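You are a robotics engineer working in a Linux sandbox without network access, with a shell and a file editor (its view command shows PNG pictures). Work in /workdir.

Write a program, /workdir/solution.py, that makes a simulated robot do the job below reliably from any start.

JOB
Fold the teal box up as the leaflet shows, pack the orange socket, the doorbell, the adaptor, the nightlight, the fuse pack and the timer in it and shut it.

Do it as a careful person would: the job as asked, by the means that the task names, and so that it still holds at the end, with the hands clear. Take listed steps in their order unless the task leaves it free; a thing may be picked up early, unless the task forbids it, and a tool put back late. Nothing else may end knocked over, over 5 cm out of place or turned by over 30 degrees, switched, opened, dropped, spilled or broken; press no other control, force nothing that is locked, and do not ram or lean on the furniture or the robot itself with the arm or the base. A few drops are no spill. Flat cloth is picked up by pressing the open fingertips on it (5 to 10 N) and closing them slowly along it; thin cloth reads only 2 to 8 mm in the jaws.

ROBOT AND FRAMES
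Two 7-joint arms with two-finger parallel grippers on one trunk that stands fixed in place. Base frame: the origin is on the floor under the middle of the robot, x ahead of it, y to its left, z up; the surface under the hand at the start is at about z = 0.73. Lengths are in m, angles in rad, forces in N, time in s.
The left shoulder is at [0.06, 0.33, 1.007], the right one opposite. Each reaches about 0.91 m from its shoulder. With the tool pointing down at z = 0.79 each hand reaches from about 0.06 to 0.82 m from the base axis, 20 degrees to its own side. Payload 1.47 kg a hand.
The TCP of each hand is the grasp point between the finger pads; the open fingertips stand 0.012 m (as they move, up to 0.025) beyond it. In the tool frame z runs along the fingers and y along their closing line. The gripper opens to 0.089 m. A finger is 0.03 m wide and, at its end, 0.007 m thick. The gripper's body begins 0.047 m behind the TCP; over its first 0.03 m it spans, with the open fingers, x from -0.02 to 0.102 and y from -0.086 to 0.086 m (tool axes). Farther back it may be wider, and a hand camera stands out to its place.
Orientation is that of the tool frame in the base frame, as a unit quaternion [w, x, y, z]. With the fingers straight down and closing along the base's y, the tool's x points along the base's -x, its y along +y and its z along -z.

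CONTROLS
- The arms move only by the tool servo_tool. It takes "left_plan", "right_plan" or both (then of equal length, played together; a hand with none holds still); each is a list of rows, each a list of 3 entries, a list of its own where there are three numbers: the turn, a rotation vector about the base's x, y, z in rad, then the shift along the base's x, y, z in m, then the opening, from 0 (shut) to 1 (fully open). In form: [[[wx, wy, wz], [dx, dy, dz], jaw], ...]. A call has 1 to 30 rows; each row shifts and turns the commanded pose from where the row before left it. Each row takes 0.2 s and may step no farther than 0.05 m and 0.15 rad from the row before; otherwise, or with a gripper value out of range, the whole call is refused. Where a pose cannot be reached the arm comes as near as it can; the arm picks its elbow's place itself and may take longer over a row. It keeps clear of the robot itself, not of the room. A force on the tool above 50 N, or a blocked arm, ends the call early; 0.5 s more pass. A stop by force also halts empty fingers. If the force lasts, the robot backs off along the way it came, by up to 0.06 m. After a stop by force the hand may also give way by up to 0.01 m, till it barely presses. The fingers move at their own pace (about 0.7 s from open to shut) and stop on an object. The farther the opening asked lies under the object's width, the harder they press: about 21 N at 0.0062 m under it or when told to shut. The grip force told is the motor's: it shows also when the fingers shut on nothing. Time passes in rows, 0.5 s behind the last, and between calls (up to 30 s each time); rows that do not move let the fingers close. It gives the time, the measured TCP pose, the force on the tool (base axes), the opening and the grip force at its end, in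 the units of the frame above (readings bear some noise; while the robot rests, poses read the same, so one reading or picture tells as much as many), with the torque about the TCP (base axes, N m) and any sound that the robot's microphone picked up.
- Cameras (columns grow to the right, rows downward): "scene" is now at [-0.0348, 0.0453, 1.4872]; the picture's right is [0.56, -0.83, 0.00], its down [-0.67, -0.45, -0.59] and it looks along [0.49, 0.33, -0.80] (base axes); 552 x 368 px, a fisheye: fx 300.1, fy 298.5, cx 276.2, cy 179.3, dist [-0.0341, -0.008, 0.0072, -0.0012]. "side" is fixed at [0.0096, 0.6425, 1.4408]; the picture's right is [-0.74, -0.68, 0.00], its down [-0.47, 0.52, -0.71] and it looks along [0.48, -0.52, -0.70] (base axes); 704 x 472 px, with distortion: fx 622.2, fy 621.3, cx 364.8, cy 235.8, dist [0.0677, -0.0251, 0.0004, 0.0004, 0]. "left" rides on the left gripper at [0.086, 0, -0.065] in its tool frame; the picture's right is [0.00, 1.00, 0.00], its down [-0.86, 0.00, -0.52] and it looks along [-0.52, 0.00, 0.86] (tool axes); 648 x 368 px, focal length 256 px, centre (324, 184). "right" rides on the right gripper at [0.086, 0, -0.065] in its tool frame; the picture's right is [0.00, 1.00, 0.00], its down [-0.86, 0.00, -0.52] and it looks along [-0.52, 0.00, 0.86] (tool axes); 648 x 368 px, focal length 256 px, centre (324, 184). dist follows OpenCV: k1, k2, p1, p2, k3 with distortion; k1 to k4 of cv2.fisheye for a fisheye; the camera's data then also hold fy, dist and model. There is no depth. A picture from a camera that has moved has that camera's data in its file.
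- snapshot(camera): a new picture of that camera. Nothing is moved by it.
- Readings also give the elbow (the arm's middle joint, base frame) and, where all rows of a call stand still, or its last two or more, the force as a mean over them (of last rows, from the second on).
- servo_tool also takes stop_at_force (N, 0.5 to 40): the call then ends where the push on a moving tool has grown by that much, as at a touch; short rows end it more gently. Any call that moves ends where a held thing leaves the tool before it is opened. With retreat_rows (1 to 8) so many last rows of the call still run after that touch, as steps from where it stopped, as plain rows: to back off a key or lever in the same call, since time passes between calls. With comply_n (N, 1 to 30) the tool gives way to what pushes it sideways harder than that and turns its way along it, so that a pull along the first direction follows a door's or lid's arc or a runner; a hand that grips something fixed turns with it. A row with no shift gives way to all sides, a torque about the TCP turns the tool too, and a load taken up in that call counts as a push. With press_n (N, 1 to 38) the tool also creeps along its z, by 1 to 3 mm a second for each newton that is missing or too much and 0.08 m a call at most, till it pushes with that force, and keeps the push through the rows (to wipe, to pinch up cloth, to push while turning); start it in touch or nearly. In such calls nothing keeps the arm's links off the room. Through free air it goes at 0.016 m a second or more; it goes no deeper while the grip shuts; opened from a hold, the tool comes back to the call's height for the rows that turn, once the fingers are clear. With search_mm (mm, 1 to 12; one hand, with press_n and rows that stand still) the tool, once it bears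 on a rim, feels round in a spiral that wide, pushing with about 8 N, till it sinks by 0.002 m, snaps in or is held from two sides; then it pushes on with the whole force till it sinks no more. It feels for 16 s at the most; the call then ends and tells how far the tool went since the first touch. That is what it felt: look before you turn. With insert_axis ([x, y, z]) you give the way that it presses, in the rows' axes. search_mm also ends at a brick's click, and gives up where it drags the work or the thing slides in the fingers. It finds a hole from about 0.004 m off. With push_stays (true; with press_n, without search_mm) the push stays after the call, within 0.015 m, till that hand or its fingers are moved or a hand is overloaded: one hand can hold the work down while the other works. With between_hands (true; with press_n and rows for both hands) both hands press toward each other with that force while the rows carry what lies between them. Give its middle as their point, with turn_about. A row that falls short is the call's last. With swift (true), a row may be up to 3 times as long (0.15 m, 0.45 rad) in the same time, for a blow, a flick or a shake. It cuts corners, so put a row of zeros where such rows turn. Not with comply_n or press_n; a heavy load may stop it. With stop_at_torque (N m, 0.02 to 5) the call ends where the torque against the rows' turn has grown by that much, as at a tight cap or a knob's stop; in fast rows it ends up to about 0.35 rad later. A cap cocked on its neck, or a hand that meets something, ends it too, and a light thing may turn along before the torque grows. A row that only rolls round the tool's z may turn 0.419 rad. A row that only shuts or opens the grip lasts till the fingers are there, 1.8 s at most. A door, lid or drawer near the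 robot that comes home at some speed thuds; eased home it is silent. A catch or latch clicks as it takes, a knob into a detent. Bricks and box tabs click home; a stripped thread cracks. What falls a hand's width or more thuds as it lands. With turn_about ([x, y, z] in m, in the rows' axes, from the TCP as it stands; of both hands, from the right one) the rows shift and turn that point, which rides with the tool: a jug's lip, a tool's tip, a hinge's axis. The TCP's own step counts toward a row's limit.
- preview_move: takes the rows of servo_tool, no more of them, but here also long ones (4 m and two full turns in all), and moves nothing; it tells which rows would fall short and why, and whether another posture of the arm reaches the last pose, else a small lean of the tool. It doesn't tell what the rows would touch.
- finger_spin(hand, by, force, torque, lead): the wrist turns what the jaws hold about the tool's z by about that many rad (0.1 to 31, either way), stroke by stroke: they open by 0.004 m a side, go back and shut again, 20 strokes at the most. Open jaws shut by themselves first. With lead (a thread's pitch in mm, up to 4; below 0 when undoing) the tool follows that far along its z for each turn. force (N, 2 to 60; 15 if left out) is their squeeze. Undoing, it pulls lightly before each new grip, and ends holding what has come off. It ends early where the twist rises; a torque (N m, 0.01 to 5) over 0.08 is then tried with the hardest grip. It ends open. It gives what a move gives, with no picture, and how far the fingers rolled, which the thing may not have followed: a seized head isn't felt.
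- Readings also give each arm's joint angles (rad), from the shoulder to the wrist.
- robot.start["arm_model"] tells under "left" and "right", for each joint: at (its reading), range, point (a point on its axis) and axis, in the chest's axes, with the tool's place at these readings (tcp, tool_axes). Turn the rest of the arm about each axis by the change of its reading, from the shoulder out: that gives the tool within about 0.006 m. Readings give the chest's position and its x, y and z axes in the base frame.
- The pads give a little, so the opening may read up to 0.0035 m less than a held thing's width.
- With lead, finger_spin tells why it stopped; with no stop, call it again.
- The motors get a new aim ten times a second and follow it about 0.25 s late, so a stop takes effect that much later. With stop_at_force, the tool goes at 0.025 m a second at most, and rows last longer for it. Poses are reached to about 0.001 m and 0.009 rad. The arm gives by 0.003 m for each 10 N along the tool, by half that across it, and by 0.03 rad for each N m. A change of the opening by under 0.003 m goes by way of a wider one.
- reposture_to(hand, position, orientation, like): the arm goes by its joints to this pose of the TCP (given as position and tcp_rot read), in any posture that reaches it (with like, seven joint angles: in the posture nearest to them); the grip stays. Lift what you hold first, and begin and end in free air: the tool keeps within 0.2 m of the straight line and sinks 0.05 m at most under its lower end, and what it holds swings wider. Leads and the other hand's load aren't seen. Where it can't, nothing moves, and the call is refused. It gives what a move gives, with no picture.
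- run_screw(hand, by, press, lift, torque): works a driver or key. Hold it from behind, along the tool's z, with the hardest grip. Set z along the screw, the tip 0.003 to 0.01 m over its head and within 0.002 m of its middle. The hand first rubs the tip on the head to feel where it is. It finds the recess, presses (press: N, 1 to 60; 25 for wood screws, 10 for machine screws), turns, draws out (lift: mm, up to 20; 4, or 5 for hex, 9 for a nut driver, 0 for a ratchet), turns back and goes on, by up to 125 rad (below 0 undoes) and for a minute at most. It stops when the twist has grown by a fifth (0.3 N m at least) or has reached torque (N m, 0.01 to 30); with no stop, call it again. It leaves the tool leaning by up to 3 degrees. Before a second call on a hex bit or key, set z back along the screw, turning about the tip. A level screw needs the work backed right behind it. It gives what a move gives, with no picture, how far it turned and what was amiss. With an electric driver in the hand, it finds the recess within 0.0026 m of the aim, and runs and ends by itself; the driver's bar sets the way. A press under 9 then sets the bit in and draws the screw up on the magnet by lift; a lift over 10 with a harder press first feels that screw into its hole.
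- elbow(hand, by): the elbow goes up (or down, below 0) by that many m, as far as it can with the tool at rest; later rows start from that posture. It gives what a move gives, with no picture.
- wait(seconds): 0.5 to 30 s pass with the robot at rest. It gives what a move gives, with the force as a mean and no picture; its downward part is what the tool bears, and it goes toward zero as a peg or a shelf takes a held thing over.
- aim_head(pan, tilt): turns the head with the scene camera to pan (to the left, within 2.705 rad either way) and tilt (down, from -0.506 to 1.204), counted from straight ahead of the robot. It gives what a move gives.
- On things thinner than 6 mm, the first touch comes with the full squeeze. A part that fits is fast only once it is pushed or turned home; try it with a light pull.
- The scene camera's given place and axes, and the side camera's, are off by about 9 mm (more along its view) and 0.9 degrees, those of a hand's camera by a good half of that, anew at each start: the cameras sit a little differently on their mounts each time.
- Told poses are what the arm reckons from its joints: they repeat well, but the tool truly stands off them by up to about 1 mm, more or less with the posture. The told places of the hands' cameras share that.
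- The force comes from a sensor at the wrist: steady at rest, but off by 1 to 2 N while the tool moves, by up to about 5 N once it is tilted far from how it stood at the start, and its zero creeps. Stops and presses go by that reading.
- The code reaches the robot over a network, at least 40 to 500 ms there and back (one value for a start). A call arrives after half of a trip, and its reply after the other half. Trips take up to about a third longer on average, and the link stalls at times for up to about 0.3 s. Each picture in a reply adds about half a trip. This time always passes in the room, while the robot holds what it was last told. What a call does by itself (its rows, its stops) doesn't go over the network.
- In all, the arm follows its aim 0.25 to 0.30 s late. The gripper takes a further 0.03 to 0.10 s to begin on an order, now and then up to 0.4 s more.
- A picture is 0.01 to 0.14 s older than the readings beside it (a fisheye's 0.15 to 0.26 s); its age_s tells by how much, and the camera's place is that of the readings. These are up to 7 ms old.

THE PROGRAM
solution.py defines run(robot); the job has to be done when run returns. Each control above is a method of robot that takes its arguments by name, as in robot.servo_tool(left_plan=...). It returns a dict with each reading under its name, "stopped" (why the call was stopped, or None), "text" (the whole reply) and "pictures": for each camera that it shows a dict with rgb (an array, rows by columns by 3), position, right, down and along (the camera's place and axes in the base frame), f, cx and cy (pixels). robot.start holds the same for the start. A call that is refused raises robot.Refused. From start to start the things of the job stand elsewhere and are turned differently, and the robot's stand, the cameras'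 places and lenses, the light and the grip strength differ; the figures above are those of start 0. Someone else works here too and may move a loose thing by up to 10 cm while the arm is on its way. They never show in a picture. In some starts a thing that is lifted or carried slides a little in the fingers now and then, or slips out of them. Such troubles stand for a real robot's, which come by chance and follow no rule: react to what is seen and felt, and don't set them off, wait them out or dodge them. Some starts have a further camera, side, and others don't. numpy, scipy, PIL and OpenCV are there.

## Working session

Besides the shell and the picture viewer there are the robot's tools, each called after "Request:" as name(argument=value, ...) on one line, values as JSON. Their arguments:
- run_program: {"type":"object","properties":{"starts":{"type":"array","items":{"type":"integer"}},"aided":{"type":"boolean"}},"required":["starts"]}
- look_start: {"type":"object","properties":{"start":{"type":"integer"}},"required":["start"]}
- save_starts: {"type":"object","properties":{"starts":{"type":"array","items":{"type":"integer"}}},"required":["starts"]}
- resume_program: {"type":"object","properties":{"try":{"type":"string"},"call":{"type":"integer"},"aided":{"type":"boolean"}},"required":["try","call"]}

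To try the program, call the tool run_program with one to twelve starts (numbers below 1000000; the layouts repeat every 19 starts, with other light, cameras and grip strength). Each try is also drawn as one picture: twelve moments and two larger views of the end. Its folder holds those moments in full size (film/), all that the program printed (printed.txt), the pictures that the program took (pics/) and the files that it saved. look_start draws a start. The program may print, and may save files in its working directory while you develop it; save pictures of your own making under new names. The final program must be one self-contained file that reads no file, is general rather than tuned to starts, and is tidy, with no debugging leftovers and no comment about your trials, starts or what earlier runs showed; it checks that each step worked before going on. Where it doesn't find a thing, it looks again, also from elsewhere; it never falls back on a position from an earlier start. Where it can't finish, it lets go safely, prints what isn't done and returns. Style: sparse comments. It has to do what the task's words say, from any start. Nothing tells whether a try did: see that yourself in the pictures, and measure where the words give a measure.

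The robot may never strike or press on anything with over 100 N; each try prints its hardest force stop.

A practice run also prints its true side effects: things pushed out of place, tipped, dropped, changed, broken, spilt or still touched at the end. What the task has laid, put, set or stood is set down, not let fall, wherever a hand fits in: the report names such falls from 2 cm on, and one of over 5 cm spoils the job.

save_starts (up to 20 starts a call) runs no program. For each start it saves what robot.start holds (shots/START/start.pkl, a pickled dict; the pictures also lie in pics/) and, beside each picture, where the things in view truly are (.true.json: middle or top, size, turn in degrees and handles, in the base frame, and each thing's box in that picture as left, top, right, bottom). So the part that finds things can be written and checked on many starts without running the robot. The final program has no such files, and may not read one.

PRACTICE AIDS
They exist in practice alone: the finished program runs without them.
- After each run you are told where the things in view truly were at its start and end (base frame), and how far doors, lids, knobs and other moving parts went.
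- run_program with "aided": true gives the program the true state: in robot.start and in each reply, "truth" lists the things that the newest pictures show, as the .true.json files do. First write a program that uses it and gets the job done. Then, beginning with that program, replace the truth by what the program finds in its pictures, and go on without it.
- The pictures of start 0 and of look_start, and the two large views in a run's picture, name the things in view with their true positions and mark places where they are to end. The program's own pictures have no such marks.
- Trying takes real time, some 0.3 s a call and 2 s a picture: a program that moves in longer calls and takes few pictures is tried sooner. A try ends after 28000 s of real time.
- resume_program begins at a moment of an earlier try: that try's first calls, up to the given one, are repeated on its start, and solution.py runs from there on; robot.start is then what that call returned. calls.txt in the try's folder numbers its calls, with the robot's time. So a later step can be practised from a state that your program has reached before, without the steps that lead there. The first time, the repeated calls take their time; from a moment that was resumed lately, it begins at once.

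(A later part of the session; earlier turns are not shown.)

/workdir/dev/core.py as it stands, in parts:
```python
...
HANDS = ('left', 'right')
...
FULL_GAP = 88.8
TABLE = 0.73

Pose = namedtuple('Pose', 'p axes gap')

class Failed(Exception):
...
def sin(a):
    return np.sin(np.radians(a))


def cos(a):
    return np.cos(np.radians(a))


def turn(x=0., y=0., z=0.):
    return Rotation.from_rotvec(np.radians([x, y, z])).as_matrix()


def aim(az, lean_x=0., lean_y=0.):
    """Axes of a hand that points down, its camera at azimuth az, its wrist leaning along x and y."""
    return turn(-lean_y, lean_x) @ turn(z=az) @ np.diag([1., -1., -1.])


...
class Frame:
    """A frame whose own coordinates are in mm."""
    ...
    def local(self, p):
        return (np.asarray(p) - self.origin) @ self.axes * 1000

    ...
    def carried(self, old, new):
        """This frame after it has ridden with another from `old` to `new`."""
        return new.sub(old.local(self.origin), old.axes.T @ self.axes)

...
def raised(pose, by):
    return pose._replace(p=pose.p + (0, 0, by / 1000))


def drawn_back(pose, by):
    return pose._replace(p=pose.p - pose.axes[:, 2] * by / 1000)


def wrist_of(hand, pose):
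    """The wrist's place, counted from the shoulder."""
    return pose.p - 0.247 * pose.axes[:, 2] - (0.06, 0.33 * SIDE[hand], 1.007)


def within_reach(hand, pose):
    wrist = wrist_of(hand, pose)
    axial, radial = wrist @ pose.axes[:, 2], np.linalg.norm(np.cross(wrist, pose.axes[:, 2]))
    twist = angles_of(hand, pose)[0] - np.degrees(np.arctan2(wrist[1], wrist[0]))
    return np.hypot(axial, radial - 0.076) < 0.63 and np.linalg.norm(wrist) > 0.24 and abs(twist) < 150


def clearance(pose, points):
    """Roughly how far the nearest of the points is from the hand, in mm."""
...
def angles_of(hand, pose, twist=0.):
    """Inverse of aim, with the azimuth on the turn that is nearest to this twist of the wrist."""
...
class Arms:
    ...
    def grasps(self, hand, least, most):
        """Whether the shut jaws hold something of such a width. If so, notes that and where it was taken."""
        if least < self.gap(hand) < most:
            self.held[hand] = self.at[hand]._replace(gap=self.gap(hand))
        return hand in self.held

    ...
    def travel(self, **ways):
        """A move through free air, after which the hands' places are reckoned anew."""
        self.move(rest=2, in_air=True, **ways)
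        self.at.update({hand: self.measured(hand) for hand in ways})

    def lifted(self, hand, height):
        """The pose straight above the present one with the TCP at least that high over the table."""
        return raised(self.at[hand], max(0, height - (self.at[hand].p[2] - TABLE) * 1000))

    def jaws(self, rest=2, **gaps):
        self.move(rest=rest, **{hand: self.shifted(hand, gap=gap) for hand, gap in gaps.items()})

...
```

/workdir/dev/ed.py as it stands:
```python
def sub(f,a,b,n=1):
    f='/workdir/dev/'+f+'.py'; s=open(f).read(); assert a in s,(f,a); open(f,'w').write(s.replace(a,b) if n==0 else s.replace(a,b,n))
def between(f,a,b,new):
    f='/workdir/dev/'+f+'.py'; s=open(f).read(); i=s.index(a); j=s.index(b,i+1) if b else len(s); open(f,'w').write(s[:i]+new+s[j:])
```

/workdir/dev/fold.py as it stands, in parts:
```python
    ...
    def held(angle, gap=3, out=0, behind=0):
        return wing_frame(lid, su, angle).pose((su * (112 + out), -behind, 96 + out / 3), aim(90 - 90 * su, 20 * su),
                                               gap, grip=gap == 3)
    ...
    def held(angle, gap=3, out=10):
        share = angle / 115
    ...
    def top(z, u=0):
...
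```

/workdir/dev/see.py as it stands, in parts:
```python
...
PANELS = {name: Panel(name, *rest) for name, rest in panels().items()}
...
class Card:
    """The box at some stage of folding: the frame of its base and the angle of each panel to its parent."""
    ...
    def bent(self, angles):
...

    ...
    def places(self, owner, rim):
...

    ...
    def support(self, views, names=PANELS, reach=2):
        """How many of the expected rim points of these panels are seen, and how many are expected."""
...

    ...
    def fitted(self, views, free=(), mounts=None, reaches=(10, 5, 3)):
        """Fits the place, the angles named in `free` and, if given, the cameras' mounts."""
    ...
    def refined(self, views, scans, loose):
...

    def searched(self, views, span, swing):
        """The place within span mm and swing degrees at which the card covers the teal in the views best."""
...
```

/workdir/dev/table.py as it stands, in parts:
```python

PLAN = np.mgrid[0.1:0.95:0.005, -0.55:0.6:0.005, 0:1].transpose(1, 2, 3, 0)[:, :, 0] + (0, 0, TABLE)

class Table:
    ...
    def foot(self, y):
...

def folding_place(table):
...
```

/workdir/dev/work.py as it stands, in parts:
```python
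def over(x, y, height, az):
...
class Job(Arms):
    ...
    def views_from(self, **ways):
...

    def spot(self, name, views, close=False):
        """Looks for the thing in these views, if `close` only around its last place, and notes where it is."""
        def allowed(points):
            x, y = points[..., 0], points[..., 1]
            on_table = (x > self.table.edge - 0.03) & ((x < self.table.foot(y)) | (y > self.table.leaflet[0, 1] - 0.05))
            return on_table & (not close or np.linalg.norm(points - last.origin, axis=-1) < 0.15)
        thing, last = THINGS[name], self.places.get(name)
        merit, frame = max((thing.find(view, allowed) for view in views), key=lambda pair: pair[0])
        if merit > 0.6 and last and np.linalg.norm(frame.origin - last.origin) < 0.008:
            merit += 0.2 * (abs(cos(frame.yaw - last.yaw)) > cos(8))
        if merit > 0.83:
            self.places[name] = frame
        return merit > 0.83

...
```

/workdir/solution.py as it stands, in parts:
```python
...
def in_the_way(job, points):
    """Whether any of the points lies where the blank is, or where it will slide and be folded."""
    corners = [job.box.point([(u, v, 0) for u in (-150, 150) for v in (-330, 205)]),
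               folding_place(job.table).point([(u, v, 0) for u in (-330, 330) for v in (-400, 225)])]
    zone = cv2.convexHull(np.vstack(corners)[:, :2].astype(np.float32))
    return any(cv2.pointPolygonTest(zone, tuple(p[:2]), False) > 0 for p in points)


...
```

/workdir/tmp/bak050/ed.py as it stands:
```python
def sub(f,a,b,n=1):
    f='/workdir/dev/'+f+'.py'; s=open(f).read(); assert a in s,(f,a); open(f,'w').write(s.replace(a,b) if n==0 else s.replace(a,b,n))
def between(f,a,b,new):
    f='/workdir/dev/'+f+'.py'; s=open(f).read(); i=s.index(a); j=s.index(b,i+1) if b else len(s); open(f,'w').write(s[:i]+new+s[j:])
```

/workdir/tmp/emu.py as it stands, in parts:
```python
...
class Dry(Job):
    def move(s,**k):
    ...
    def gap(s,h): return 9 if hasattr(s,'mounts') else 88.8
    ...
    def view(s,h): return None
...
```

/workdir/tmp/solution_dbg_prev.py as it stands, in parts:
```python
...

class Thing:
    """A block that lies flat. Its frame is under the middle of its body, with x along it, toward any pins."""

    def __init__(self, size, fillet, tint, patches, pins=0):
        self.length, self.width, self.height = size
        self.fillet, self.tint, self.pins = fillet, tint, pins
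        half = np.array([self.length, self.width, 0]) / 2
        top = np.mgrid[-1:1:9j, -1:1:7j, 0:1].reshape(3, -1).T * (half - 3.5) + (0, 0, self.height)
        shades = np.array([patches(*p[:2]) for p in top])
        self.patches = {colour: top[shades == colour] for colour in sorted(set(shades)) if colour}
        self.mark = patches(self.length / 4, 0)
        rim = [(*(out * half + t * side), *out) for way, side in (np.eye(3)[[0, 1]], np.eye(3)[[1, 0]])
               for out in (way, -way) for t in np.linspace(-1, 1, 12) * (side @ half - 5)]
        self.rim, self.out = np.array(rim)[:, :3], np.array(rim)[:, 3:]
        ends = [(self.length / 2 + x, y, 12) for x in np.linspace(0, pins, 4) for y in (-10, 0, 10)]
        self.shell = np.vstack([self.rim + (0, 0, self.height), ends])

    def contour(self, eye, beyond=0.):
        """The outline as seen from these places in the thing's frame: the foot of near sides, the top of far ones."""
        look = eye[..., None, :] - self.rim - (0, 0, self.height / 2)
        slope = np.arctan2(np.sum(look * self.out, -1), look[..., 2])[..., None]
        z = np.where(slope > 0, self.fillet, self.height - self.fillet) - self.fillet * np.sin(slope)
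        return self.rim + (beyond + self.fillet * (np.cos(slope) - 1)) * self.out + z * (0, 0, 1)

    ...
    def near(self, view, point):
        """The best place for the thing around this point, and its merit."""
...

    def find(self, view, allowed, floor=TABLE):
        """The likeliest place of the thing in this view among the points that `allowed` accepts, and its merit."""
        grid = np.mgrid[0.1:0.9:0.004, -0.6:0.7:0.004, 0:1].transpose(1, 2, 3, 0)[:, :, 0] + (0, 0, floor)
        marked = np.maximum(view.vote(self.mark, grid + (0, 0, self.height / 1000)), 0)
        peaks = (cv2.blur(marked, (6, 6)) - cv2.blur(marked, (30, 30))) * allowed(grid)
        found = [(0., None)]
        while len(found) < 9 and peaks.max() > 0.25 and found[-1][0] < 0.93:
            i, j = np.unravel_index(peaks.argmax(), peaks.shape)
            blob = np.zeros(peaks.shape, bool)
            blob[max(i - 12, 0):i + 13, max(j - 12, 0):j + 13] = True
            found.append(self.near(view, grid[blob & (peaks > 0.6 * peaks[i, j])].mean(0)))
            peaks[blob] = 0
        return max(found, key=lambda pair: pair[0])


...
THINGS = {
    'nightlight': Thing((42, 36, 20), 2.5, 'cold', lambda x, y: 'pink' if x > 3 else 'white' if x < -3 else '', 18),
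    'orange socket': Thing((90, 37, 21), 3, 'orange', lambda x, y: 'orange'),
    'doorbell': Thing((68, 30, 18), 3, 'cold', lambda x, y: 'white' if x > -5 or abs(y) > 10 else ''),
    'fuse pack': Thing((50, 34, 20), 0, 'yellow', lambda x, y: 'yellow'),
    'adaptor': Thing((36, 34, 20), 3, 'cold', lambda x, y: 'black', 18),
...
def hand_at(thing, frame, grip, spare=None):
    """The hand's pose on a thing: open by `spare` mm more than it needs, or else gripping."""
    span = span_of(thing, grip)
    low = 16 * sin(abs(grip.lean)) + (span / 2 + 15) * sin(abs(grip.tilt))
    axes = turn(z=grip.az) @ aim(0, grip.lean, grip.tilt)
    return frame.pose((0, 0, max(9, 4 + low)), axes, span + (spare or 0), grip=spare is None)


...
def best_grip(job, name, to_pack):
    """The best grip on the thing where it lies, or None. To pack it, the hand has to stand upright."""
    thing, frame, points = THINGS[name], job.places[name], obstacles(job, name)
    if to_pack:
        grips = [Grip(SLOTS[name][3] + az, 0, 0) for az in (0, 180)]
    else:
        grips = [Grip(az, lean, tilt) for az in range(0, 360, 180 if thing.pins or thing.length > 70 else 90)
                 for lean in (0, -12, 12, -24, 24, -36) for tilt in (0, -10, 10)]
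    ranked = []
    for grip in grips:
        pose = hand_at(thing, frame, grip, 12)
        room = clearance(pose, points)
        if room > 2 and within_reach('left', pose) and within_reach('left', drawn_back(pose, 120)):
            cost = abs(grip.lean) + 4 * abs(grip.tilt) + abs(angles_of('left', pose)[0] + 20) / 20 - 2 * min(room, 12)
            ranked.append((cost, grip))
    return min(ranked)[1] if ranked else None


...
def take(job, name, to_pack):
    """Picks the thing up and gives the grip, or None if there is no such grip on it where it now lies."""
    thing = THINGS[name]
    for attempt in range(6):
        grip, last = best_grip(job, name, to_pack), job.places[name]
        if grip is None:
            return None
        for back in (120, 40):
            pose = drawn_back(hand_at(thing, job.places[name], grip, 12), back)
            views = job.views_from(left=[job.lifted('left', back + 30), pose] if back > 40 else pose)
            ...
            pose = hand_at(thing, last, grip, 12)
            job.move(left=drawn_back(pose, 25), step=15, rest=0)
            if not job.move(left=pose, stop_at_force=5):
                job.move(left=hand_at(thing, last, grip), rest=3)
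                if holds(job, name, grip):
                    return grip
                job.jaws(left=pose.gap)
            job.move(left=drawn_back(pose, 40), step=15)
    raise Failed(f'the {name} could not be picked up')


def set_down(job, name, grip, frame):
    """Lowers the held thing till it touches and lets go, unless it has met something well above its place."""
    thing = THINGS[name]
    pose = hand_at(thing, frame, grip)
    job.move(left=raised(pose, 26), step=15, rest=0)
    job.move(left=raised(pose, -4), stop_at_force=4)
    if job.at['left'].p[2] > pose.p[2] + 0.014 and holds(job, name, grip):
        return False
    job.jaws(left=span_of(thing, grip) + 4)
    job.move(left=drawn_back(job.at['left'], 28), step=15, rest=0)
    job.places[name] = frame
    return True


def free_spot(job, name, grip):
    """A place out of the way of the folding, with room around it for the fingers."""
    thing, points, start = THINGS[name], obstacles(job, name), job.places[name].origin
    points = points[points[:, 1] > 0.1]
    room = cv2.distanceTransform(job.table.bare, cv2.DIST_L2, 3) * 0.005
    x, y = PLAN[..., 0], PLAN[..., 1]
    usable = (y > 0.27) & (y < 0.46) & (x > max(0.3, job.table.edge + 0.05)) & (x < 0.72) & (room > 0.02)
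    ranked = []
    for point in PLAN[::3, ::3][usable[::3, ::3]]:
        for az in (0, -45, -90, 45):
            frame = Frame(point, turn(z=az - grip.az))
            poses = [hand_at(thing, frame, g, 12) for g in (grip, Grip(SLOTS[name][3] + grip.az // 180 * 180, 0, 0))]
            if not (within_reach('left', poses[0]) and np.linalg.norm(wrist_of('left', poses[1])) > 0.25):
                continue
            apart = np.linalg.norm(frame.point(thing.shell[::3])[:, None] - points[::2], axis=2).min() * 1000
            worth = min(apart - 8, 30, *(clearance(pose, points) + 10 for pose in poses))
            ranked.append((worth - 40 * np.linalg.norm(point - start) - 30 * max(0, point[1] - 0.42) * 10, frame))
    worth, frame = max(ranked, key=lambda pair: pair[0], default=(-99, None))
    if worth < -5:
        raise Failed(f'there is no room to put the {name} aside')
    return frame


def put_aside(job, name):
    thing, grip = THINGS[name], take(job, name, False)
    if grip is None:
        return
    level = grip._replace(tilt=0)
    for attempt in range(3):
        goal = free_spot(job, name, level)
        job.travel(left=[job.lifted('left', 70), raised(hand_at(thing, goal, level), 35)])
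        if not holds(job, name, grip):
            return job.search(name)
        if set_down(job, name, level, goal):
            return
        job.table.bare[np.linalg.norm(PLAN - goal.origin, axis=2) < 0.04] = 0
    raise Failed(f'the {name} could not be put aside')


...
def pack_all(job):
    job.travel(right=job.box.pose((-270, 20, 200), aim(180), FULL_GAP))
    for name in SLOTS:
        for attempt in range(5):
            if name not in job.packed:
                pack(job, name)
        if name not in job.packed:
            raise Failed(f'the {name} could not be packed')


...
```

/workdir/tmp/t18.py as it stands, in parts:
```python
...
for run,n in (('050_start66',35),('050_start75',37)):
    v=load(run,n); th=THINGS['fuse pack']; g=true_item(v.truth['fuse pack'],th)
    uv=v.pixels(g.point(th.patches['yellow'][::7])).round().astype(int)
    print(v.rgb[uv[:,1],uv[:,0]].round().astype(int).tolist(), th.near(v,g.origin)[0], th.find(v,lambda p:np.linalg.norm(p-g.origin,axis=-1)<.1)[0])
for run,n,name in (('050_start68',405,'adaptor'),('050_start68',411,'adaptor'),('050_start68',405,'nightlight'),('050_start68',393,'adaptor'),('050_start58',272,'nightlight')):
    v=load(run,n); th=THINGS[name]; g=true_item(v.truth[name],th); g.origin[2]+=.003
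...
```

```bash
cd /workdir && python3 - <<'E'
import sys; sys.path.insert(0,'dev')
from ed import *
sub('things',"""        self.shell = np.vstack([self.rim + (0, 0, self.height), ends])
""","""        self.shell = np.vstack([self.rim + (0, 0, self.height), ends])
        self.top = top

    def beside(self, frame, points):
        \"\"\"How far outside the thing's outline each point is, seen from above.\"\"\"
        x, y, _ = frame.local(points).T
        return np.maximum(abs(x - self.pins / 2) - (self.length + self.pins) / 2, abs(y) - self.width / 2)
""")
sub('things',"return max(found, key=lambda pair: pair[0])","return likeliest(found)")
sub('things',"""

class Thing:""","""

def likeliest(pairs):
    return max(pairs, key=lambda pair: pair[0])


class Thing:""")
sub('things',"def find(self, view, allowed, floor=TABLE):","def find(self, view, allowed):")
sub('things',"[:, :, 0] + (0, 0, floor)","[:, :, 0] + (0, 0, TABLE)")
between('work',"    def spot(self",None,'''    def in_tray(self, frame):
        u, v, _ = self.box.local(frame.origin)
        return self.card.angles['front'] > 45 and abs(u) < 90 and abs(v) < 72

    def sighting(self, thing, view, allowed):
        """In the tray a thing lies higher, on the card or on others, and is partly hidden by the walls."""
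        merit, frame = thing.find(view, allowed)
        if frame is None or not self.in_tray(frame):
            return merit, frame
        back = view.eye.origin - frame.point((0, 0, thing.height))
        levels = [thing.near(view, frame.origin + back / back[2] * level / 1000) for level in (CARD, UPPER_LAYER)]
        return likeliest((merit + bonus, frame) for (merit, frame), bonus in zip(levels, (0.15, 0.07)))

    def spot(self, name, views, close=False, least=0.83):
        """Looks for the thing in these views, if `close` only around its last place, and notes where it is."""
        def allowed(points):
            x, y = points[..., 0], points[..., 1]
            on_table = (x > self.table.edge - 0.03) & ((x < self.table.foot(y)) | (y > self.table.leaflet[0, 1] - 0.05))
            return on_table & (not close or np.linalg.norm(points - last.origin, axis=-1) < 0.15)
        last = self.places.get(name)
        merit, frame = likeliest(self.sighting(THINGS[name], view, allowed) for view in views)
        if merit > 0.6 and last and np.linalg.norm(frame.origin - last.origin) < 0.008:
            merit += 0.2 * (abs(cos(frame.yaw - last.yaw)) > cos(8))
        if merit > least:
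            self.places[name] = frame
        return merit > least

    def search(self, name):
        for x, y, height, az in ((0.45, 0.3, 220, -140), (0.45, 0.1, 250, -170), (0.5, 0.3, 250, 0), (0.45, 0.4, 200, 80),
                                 (0.42, 0.1, 250, -90), (0.6, 0.35, 320, 0), (0.56, 0.1, 320, -60), (0.38, 0.05, 220, 80)):
            if self.spot(name, self.views_from(left=[self.lifted('left', height), over(x, y, height, az)])):
                return
        raise Failed(f'the {name} was not found')

    def look_below(self, name):
        """Finds a thing that has just left the left hand."""
        self.places[name] = Frame.on_table(*self.at['left'].p[:2], self.places[name].yaw)
        self.move(left=self.lifted('left', 100), step=15, rest=0)
        if not self.spot(name, self.views_from(left=self.lifted('left', 150)._replace(gap=FULL_GAP)), True, 0.7):
            self.search(name)

    def settle(self, card):
        self.places.update({name: self.places[name].carried(self.box, card.box) for name in self.packed})
        self.card = card

    def measure(self, scans, loose=(), states=(), views=None):
        """Fits the box to pictures from both hands, as it last was and in each of the `states`, and keeps the best.
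        `scans` gives the angles that some panels may stand at; the `loose` ones may have moved a little."""
        def best(cards):
            return max(cards, key=lambda card: card.merit(views))
        views = views or [self.view(hand) for hand in HANDS]
        guesses = [self.card.bent(state) for state in states] + [self.card]
        for span in (0, 24, 120):
            found = [card.searched(views, span, span / 4).searched(views, 16, 4) if span else card for card in guesses]
            box = best(card.fitted(views, reaches=(10, 5)) for card in found).box
            card = best(Card(box, card.angles).refined(views, scans, loose) for card in guesses)
            seen, expected = card.support(views)
            if seen > 0.6 * expected > 30:
                self.settle(card)
                return card.angles
        raise Failed('the box was lost from sight')

    def look(self, poses, scans, loose=(), states=()):
        """Takes the hands up and apart to these poses, and measures the box from there, or else from higher up."""
        def measured_from(up):
            ways = {}
            for hand, pose in poses.items():
                above, pose = self.lifted(hand, 130), raised(pose, up)
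                ways[hand] = [above, above._replace(p=np.append(pose.p[:2], max(pose.p[2], above.p[2]))), pose]
            self.travel(**ways)
            return self.measure(scans, loose, states)
        with suppress(Failed):
            return measured_from(0)
        return measured_from(70)

    def put_back(self, hand):
        """Lets go of what the hand holds where it was taken."""
        taken = self.held[hand]
        way = [taken._replace(gap=0.)]
        if taken.gap > 15:
            self.travel(**{hand: [self.lifted(hand, 100), raised(way[0], 75)]})
        self.move(**{hand: way}, stop_at_force=5 if taken.gap > 15 else 15)
        self.jaws(**{hand: taken.gap + 6})

    def let_go(self):
        """Sets down what is held, and takes the hands up."""
        for hand in HANDS[::-1]:
            with suppress(Failed):
                if hand in self.held:
                    self.put_back(hand)
            with suppress(Failed):
                self.jaws(**{hand: min(self.gap(hand) + 8, FULL_GAP)})
                self.move(**{hand: drawn_back(self.at[hand], 45)}, step=10)
                self.move(**{hand: self.lifted(hand, 180)}, step=20)
''')
sub('core',"TABLE = 0.73\n","TABLE = 0.73\nCARD, UPPER_LAYER = 3, 24\n")
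E
cat > dev/items.py <<'E'


Grip = namedtuple('Grip', 'az lean tilt spare')

# Where the middle of each body goes (u, v, yaw), how the jaws take it, and from how far it is pushed there.
SLOTS = {'nightlight': (41, -50, 0, 0, 27),
         'orange socket': (-36, -49.5, 0, 0, 27),
         'doorbell': (-5, 44.5, 0, 90, 0),
         'fuse pack': (-4, -0.5, 90, 0, 0),
         'adaptor': (-63, 4, 0, 0, 0),
         'timer': (59, 10, 180, 0, 0)}


def span_of(thing, grip):
    return thing.length if grip.az % 180 else thing.width


def hand_at(thing, frame, grip, spare=None):
    """The hand's pose on a thing: open by `spare` mm more than it needs, or else gripping."""
    span = span_of(thing, grip)
    low = 16 * sin(abs(grip.lean)) + (span / 2 + 15) * sin(abs(grip.tilt))
    axes = turn(z=grip.az) @ aim(0, grip.lean, grip.tilt)
    return frame.pose((0, 0, max(9, 4 + low)), axes, span + (spare or 0), grip=spare is None)


def obstacles(job, but):
    things = [frame.point(THINGS[name].shell) for name, frame in job.places.items() if name != but]
    walls = [job.card.frames[name].point(panel.rim) for name, panel in PANELS.items()]
    points = np.vstack([job.table.leaflet, *things, *walls])
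    return points[points[:, 2] > TABLE + 0.008]


def best_grip(job, name, to_pack):
    """The best grip on the thing where it lies, or None. To pack it, the hand has to stand upright."""
    thing, frame, points = THINGS[name], job.places[name], obstacles(job, name)
    tight = job.in_tray(frame)
    if to_pack:
        grips = [Grip(SLOTS[name][3] + az, 0, 0, spare) for az in (0, 180) for spare in (12, 6)[:1 + tight]]
    else:
        grips = [Grip(az, lean, tilt, 12) for az in range(0, 360, 180 if thing.pins or thing.length > 70 else 90)
                 for lean in (0, -12, 12, -24, 24, -36) for tilt in (0, -10, 10)]
    ranked = []
    for grip in grips:
        pose = hand_at(thing, frame, grip, grip.spare)
        room = clearance(pose, points)
        if room > (0 if tight else 2) and within_reach('left', pose) and within_reach('left', drawn_back(pose, 120)):
            cost = abs(grip.lean) + 4 * abs(grip.tilt) + abs(angles_of('left', pose)[0] + 20) / 20
            ranked.append((cost - 2 * min(room, 12) - 1.5 * grip.spare, grip))
    return min(ranked)[1] if ranked else None


def close_in(job, name, grip):
    """Brings the open hand over the thing, looking at it twice. Tells whether it still lies where it did."""
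    thing = THINGS[name]
    for back in (120, 42):
        last = job.places[name]
        pose = drawn_back(hand_at(thing, last, grip, grip.spare), back)
        if not job.spot(name, job.views_from(left=[job.lifted('left', 150), pose] if back > 42 else pose), close=True):
            job.look_below(name)
            return False
        now = job.places[name]
        if not thing.pins and cos(now.yaw - last.yaw) < 0:
            now = job.places[name] = now.sub((0, 0, 0), turn(z=180))
        if np.linalg.norm(now.origin - last.origin) > 0.012 or cos(now.yaw - last.yaw) < cos(12):
            return False
    return True


def take(job, name, to_pack):
    """Picks the thing up and gives the grip, or None if there is no such grip on it where it now lies."""
    thing = THINGS[name]
    for attempt in range(6):
        grip = best_grip(job, name, to_pack)
        if grip is None:
            return None
        if close_in(job, name, grip):
            pose, span = hand_at(thing, job.places[name], grip, grip.spare), span_of(thing, grip)
            job.move(left=drawn_back(pose, 25), step=15, rest=0)
            if not job.move(left=pose, stop_at_force=5):
                job.move(left=hand_at(thing, job.places[name], grip), rest=3)
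                if job.grasps('left', span - 5.5, span + 3.5):
                    return grip
                job.jaws(left=pose.gap)
            job.move(left=drawn_back(pose, 45), step=15)
    if not job.in_tray(job.places[name]):
        raise Failed(f'the {name} could not be picked up')


def set_down(job, name, grip, frame):
    """Lowers the held thing till it touches and lets go, unless it has met something well above its place."""
    thing = THINGS[name]
    pose = hand_at(thing, frame, grip)
    job.move(left=raised(pose, 28), step=15, rest=0)
    job.move(left=raised(pose, -4), stop_at_force=4)
    if job.at['left'].p[2] > pose.p[2] + 0.013:
        return False
    job.jaws(left=span_of(thing, grip) + 4)
    job.move(left=drawn_back(job.at['left'], 28), step=15, rest=0)
    job.places[name] = frame
    return True


def in_the_way(job, points):
    """Whether any of the points lies where the blank is, or where it will slide and be folded."""
    corners = [job.box.point([(u, v, 0) for u in (-150, 150) for v in (-330, 205)]),
               folding_place(job.table).point([(u, v, 0) for u in (-330, 330) for v in (-400, 225)])]
    zone = cv2.convexHull(np.vstack(corners)[:, :2].astype(np.float32))
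    return any(cv2.pointPolygonTest(zone, tuple(p[:2]), False) > 0 for p in points)


def free_spot(job, name, grip):
    """A place out of the way of the folding, with room around it for the fingers."""
    thing, points, start = THINGS[name], obstacles(job, name), job.places[name].origin
    points = points[points[:, 1] > 0.1]
    room = cv2.distanceTransform(job.table.bare, cv2.DIST_L2, 3) * 0.005
    x, y = PLAN[..., 0], PLAN[..., 1]
    usable = (y > 0.27) & (y < 0.46) & (x > max(0.3, job.table.edge + 0.05)) & (x < 0.72) & (room > 0.02)
    upright = Grip(SLOTS[name][3] + grip.az // 180 * 180, 0, 0, 12)
    ranked = [(-99, None)]
    for point in PLAN[::3, ::3][usable[::3, ::3]]:
        for az in (0, -45, -90, 45):
            frame = Frame(point, turn(z=az - grip.az))
            poses, shell = [hand_at(thing, frame, g, 12) for g in (grip, upright)], frame.point(thing.shell[::3])
            if not (within_reach('left', poses[0]) and np.linalg.norm(wrist_of('left', poses[1])) > 0.25):
                continue
            if in_the_way(job, shell - (0, 0.012, 0)):
                continue
            apart = np.linalg.norm(shell[:, None] - points[::2], axis=2).min() * 1000
            worth = min(apart - 8, 30, *(clearance(pose, points) + 10 for pose in poses))
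            ranked.append((worth - 40 * np.linalg.norm(point - start) - 300 * max(0, point[1] - 0.42), frame))
    worth, frame = likeliest(ranked)
    if worth < -5:
        raise Failed(f'there is no room to put the {name} aside')
    return frame


def put_aside(job, name):
    thing, grip = THINGS[name], take(job, name, False)
    if grip is None:
        return
    grip = grip._replace(tilt=0)
    for attempt in range(3):
        goal = free_spot(job, name, grip)
        job.travel(left=[job.lifted('left', 70), raised(hand_at(thing, goal, grip), 35)])
        if set_down(job, name, grip, goal):
            return job.look_below(name)
        job.table.bare[np.linalg.norm(PLAN - goal.origin, axis=2) < 0.04] = 0
    raise Failed(f'the {name} could not be put aside')


def handle(job, action, name):
    try:
        action(job, name)
    except Slipped:
        job.look_below(name)


def misplaced(job):
    """The things that lie in the way, or can't be packed from where they lie."""
    return [name for name, frame in job.places.items()
            if best_grip(job, name, True) is None or in_the_way(job, frame.point(THINGS[name].shell))]


def clear_space(job):
    for attempt in range(16):
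        ready = [name for name in misplaced(job) if best_grip(job, name, False)]
        if not ready:
            return
        handle(job, put_aside, max(ready, key=lambda name: job.places[name].origin[1]))


def space_cleared(job):
    return not misplaced(job)


def choose_slot(job, name, grip):
    """The thing's slot in the box's frame and its push: its own if free, else the best other, at need on top."""
    def room(frame):
        pose = hand_at(thing, frame, grip, 4)
        return min(thing.beside(frame, lying).min(), clearance(pose, around)) if within_reach('left', pose) else -99

    def room_on_top(frame):
        feet = frame.point([(x * thing.length, y * thing.width, 0) for x in (-0.25, 0.25) for y in (-0.25, 0.25)])
        borne = np.any([THINGS[other].beside(job.places[other], feet) < 0 for other in job.packed], 0).all()
        above = lying[lying[:, 2] > frame.origin[2] + 0.002]
        pose = hand_at(thing, frame, grip, 4)
        return min(thing.beside(frame, above).min(initial=9), clearance(pose, around)) if borne else -99
    thing, (u, v, yaw, _, push) = THINGS[name], SLOTS[name]
    if not job.packed:
        return (u, v, CARD), yaw, push
    around = obstacles(job, name)
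    around = around[np.linalg.norm(around - job.box.origin, axis=1) < 0.25]
    lying = np.vstack([job.places[other].point(np.vstack([THINGS[other].top, THINGS[other].shell])) for other in job.packed])
    own = job.box.sub((u, v, CARD), turn(z=yaw))
    if min(room(own.sub((0, push, 0))), thing.beside(own, lying).min()) > -1.5:
        return (u, v, CARD), yaw, push
    ranked = [(-99, None)]
    for z, front, judge, cost in ((CARD, 60, room, 0), (UPPER_LAYER, 35, room_on_top, 4)):
        for turned in range(0, 360, 90):
            low, high = np.sort(thing.shell @ turn(z=turned).T, 0)[[0, -1]]
            for x in np.arange(-81 - low[0], 81.5 - high[0], 3):
                for y in np.arange(-63 - low[1], front - high[1], 3):
                    space = judge(job.box.sub((x, y, z), turn(z=turned)))
                    ranked += [(min(space, 4) - cost - np.hypot(x - u, y - v) / 20, ((x, y, z), turned, 0))] * (space > 1)
    if len(ranked) == 1:
        raise Failed(f'there is no room in the box for the {name}')
    return likeliest(ranked)[1]


def push_home(job, name, slot, by):
    thing, axes = THINGS[name], job.at['left'].axes

    def finger(off, z):
        return slot.pose((thing.pins / 4, thing.width / 2 + 12 + off, z), slot.axes.T @ axes)
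    job.move(left=[finger(by + 7, 37)] * 2 + [finger(by + 7, 9)], step=15)
    job.move(left=finger(0, 9), step=5)
    job.move(left=[finger(5, 11), finger(5, 35)], step=15, rest=0)


def through_gate(job, pose):
    """The way to a pose over the tray that leads in over the side wall."""
    if job.in_tray(Frame(job.at['left'].p, np.eye(3))):
        return [job.lifted('left', 100), pose]
    gate = pose._replace(p=job.box.point((250, 20, 70)))
    return [job.lifted('left', 70), gate, raised(gate, 30), pose]


def pack(job, name):
    """Notes the thing as packed if it is then seen in its slot, or lies in the tray and can't be gripped there."""
    thing, grip = THINGS[name], take(job, name, True)
    if grip is None:
        return job.packed.append(name) if job.in_tray(job.places[name]) else put_aside(job, name)
    place, yaw, push = choose_slot(job, name, grip)
    above = hand_at(thing, job.box.sub(place, turn(z=yaw)).sub((0, push, 68 - place[2])), grip)
    job.travel(left=through_gate(job, above))
    job.measure({})
    slot, box = job.box.sub(place, turn(z=yaw)), job.box
    if not set_down(job, name, grip, slot.sub((0, push, 0))):
        return job.put_back('left')
    if push:
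        push_home(job, name, slot, push)
    views = job.views_from(left=job.lifted('left', 150)._replace(gap=FULL_GAP))
    job.measure({}, views=views + [job.view('right')])
    slot = job.places[name] = slot.carried(box, job.box)
    if not job.spot(name, views, close=True):
        job.search(name)
    if thing.beside(slot, job.places[name].point(thing.shell)).max() < 5:
        job.places[name] = slot
        job.packed.append(name)


def pack_all(job):
    job.travel(right=job.box.pose((-270, 20, 200), aim(180), FULL_GAP))
    for name in SLOTS:
        for attempt in range(7):
            if name in job.packed:
                break
            handle(job, pack, name)
            if attempt > 2 and name not in job.packed and job.in_tray(job.places[name]):
                job.packed.append(name)
        if name not in job.packed:
            raise Failed(f'the {name} could not be packed')
        job.move(left=[job.lifted('left', 150), job.at['left']._replace(p=job.box.point((250, 20, 150)))], rest=0)
E
cat tmp/t15.py; cat tmp/emu.py | head -90
```

```text
import sys; n=int(sys.argv[1]); sys.argv=sys.argv[:1]; exec(open('/workdir/tmp/emu.py').read().split("if __name__")[0])
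j,st=setup(n); j.card,j.table,j.places=st['card'],st['table'],st['places']
def draw(j,name):
    im=np.zeros((700,1100,3),np.uint8)+60
    px=lambda p:np.int32(np.stack([600-p[...,1]*1000,850-p[...,0]*1000],-1))
    for p in PLAN[j.table.bare>0]: cv2.circle(im,tuple(map(int,px(p))),3,(60,100,140),-1)
    for c,col in ((j.card,(200,200,0)),(Card(folding_place(j.table)),(0,255,0))):
        for k,pn in PANELS.items(): cv2.polylines(im,[px(c.frames[k].point(np.c_[pn.corners,np.zeros(len(pn.corners))]))],1,col)
    for p in j.table.leaflet[::28]: cv2.circle(im,tuple(map(int,px(p))),2,(255,255,255),-1)
    for k,f in j.places.items():
        cv2.polylines(im,[cv2.convexHull(px(f.point(THINGS[k].shell)))],1,(255,255,255)); cv2.putText(im,k[:5],tuple(map(int,px(f.origin))),0,.4,(0,255,255))
    return im
a=draw(j,'a')
old=put_aside
def put_aside(job,name):
    p=job.places[name].origin; old(job,name); print(name,p[:2]*1000,job.places[name].origin[:2]*1000,[k[:4] for k in THINGS if best_grip(job,k,True) is None],[k[:4] for k in THINGS if best_grip(job,k,False) is None])
try: clear_space(j,folding_place(j.table))
except Failed as e: print(e)
cv2.imwrite('tmp/a.png',cv2.resize(np.hstack([a,draw(j,'b')]),None,fx=.7,fy=.7,interpolation=cv2.INTER_AREA))
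"""Dry run of the real motion code on a kinematic emulator."""
import sys,pickle,json,glob,os
os.chdir('/workdir'); sys.path.insert(0,'tmp'); from ik import Arm,M
STATE=''; exec(''.join(open(f'dev/{n}.py').read() for n in 'core see things table work items fold main dbg'.split()))
exec(os.environ.get('X',''))
CHEST=np.array([0,0,1.007])
def segd(a,b,c,d):
    t=np.linspace(0,1,9)[:,None]; return np.linalg.norm((a+t*(b-a))[:,None]-(c+t*(d-c)),axis=2).min()
class Fake:
    def __init__(s,start):
        s.arm={h:Arm(h) for h in HANDS}; s.q={h:np.array(start[h+'_joint angles']) for h in HANDS}; s.gap={h:.0888 for h in HANDS}
        s.cmd={h:s.arm[h].fk(s.q[h])[:2] for h in HANDS}; s.rec=[]; s.elbows=s.calls=s.nrows=0; s.start={**s.state(),'arm_model':M}; s.tag=''; s.dev=0
    def state(s,text=''):
        d=dict(text=text,stopped=None,time_s=0)
        for h in HANDS:
            p,Rm=s.cmd[h]; d.update({h+'_position':p+CHEST,h+'_tcp_rot':np.roll(Rotation.from_matrix(Rm).as_quat(),1),h+'_finger_gap':s.gap[h],h+'_joint angles':s.q[h],h+'_ft_force':np.zeros(3)})
        return d
    def note(s,hands):
        P={}
        for h in HANDS:
            p,Rm,J,pts=s.arm[h].fk(s.q[h]); P[h]=np.vstack([pts[[3,4,6]],p-.12*Rm[:,2]])+CHEST
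        aa=min(segd(*P['left'][i:i+2],*P['right'][k:k+2]) for i in range(3) for k in range(3))
        for h in hands: s.rec.append((s.tag,h,np.degrees(s.q[h]),Pose(s.cmd[h][0]+CHEST,s.cmd[h][1],s.gap[h]*1000),np.linalg.norm(s.arm[h].fk(s.q[h])[0]-s.cmd[h][0])*1000,aa*1000,P[h]))
    def servo_tool(s,**k):
        plans={h:k[h+'_plan'] for h in HANDS if h+'_plan' in k}; s.calls+=1
        for i in range(len(next(iter(plans.values())))):
            s.nrows+=1
            for h,rows in plans.items():
                w,d,g=rows[i]; assert np.linalg.norm(w)<.15 and np.linalg.norm(d)<.05,(s.tag,w,d)
                s.cmd[h]=s.cmd[h][0]+d,Rotation.from_rotvec(w).as_matrix()@s.cmd[h][1]; s.gap[h]=g*.0888
                s.q[h]=s.arm[h].go(s.q[h],*s.cmd[h],n=3)
            s.note(plans)
        if 'stop_at_force' in k:
            for h in plans: s.cmd[h]=s.cmd[h][0]+(0,0,.0),s.cmd[h][1]
        return s.state()
    def elbow(s,hand,by):
        a=s.arm[hand]; s.elbows+=1
        for i in range(80):
            p,Rm,J,P=a.fk(s.q[hand]); n=np.linalg.svd(J)[2][-1]*.04
            z=[a.fk(s.q[hand]+sg*n)[3][3,2] for sg in (1,-1)]
            if max(z)<=P[3,2]: break
            s.q[hand]=a.go(s.q[hand]+n*(1 if z[0]>z[1] else -1),*s.cmd[hand],n=1)
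        s.note([hand]); return s.state()
    class Refused(Exception): pass
    def reposture_to(s,hand,position,orientation,like):
        a=s.arm[hand]; p=np.array(position)-CHEST; Rt=Rotation.from_quat(np.roll(orientation,-1)).as_matrix(); like=np.array(like); s.tag='swing'
        def err(x):
            p1,R1,_,_=a.fk(x); return np.r_[1000*(p1-p),200*(R1-Rt).ravel(),.3*(x-like)]
        q=least_squares(err,like).x; q0=s.q[hand]; p0=s.cmd[hand][0]; way=[]
        for k in np.linspace(0,1,9):
            s.q[hand]=q0+k*(q-q0); s.cmd[hand]=a.fk(s.q[hand])[:2]; s.note([hand]); way.append(s.cmd[hand][0]-p0-k*(p-p0))
        s.cmd[hand]=p,Rt; way=np.array(way)*1000
        if os.environ.get('V'): print('swing',hand,np.degrees(q0).round(),np.degrees(q).round(),way.min(0).round(),way.max(0).round())
        return s.state()
    def wait(s,seconds): return s.state()
class Dry(Job):
    def move(s,**k):
        f=sys._getframe(1)
        while f.f_code.co_name in ('both','travel','jaws','views_from','look'): f=f.f_back
        s.robot.tag=f'{f.f_code.co_name}:{f.f_lineno}'; return super().move(**k)
    def gap(s,h): return 9 if hasattr(s,'mounts') else 88.8
    def force(s,h): return s.box.axes[:,0]*SIDE[h]*s.fake
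    def peek(s,*a): pass
    def measure(s,*a): return s.card.angles
    def view(s,h): return None
    def spot(s,*a,**k): return True
def holds(*a): return True
def setup(n):
    st=unplain(pickle.load(open(f'tmp/states/{n}.pkl','rb'))); j=Dry(Fake(st['start'])); j.fake=0
    return j,st
def report(rec,table,limit=22):
    out=[]; w={}
    for tag,h,q,p,err,aa,P in rec:
        lim=np.degrees(Arm_lim); m=np.minimum(q-lim[:,0],lim[:,1]-q); m[3]+=10
        for key,val,bad in (('short',-err,-1),(f'J{m.argmin()+1}',m.min(),12),('j3',-abs(q[2]),-100),('j6',q[5],-5),('aa',aa,105),('lf',clearance(p,table.leaflet),-8),('ey',abs(P[0][1])*1000,150)):
            if val<bad and val<w.get((key,h),(1e9,))[0]: w[key,h]=(val,tag)
    return ' '.join(f'{k}{h[0]}={abs(v[0]) if k in ("short","j3","j5") else v[0]:.0f}@{v[1]}' for (k,h),v in w.items())
Arm_lim=Arm('left').lim
def one(n):
    j,st=setup(n); out=f'{n:2}'; Card.searched=lambda s,*a:st['card']; Card.fitted=lambda s,*a,**k:s; Card.support=lambda s,*a:(999,999)
    globals()['Table']=lambda *a:st['table']; j.places=st['places']
    for k,(name,step) in enumerate(STEPS):
        j.robot.rec=[]
        if k==3: j.force=lambda h,c=[0]: (c.__setitem__(0,c[0]+1),j.box.axes[:,0]*SIDE[h]*(0 if c[0]<=2 else 14))[1]
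        try: step(j)
        except Failed as e: out+=f' [{k} {e}]'
        if os.environ.get('V')=='2' and k in eval(os.environ['K']):
            last={}
            for tag,h,q,*_ in j.robot.rec: last[tag,h]=q
            for (tag,h),q in last.items(): print(k,tag,h,q.round().astype(int))
```

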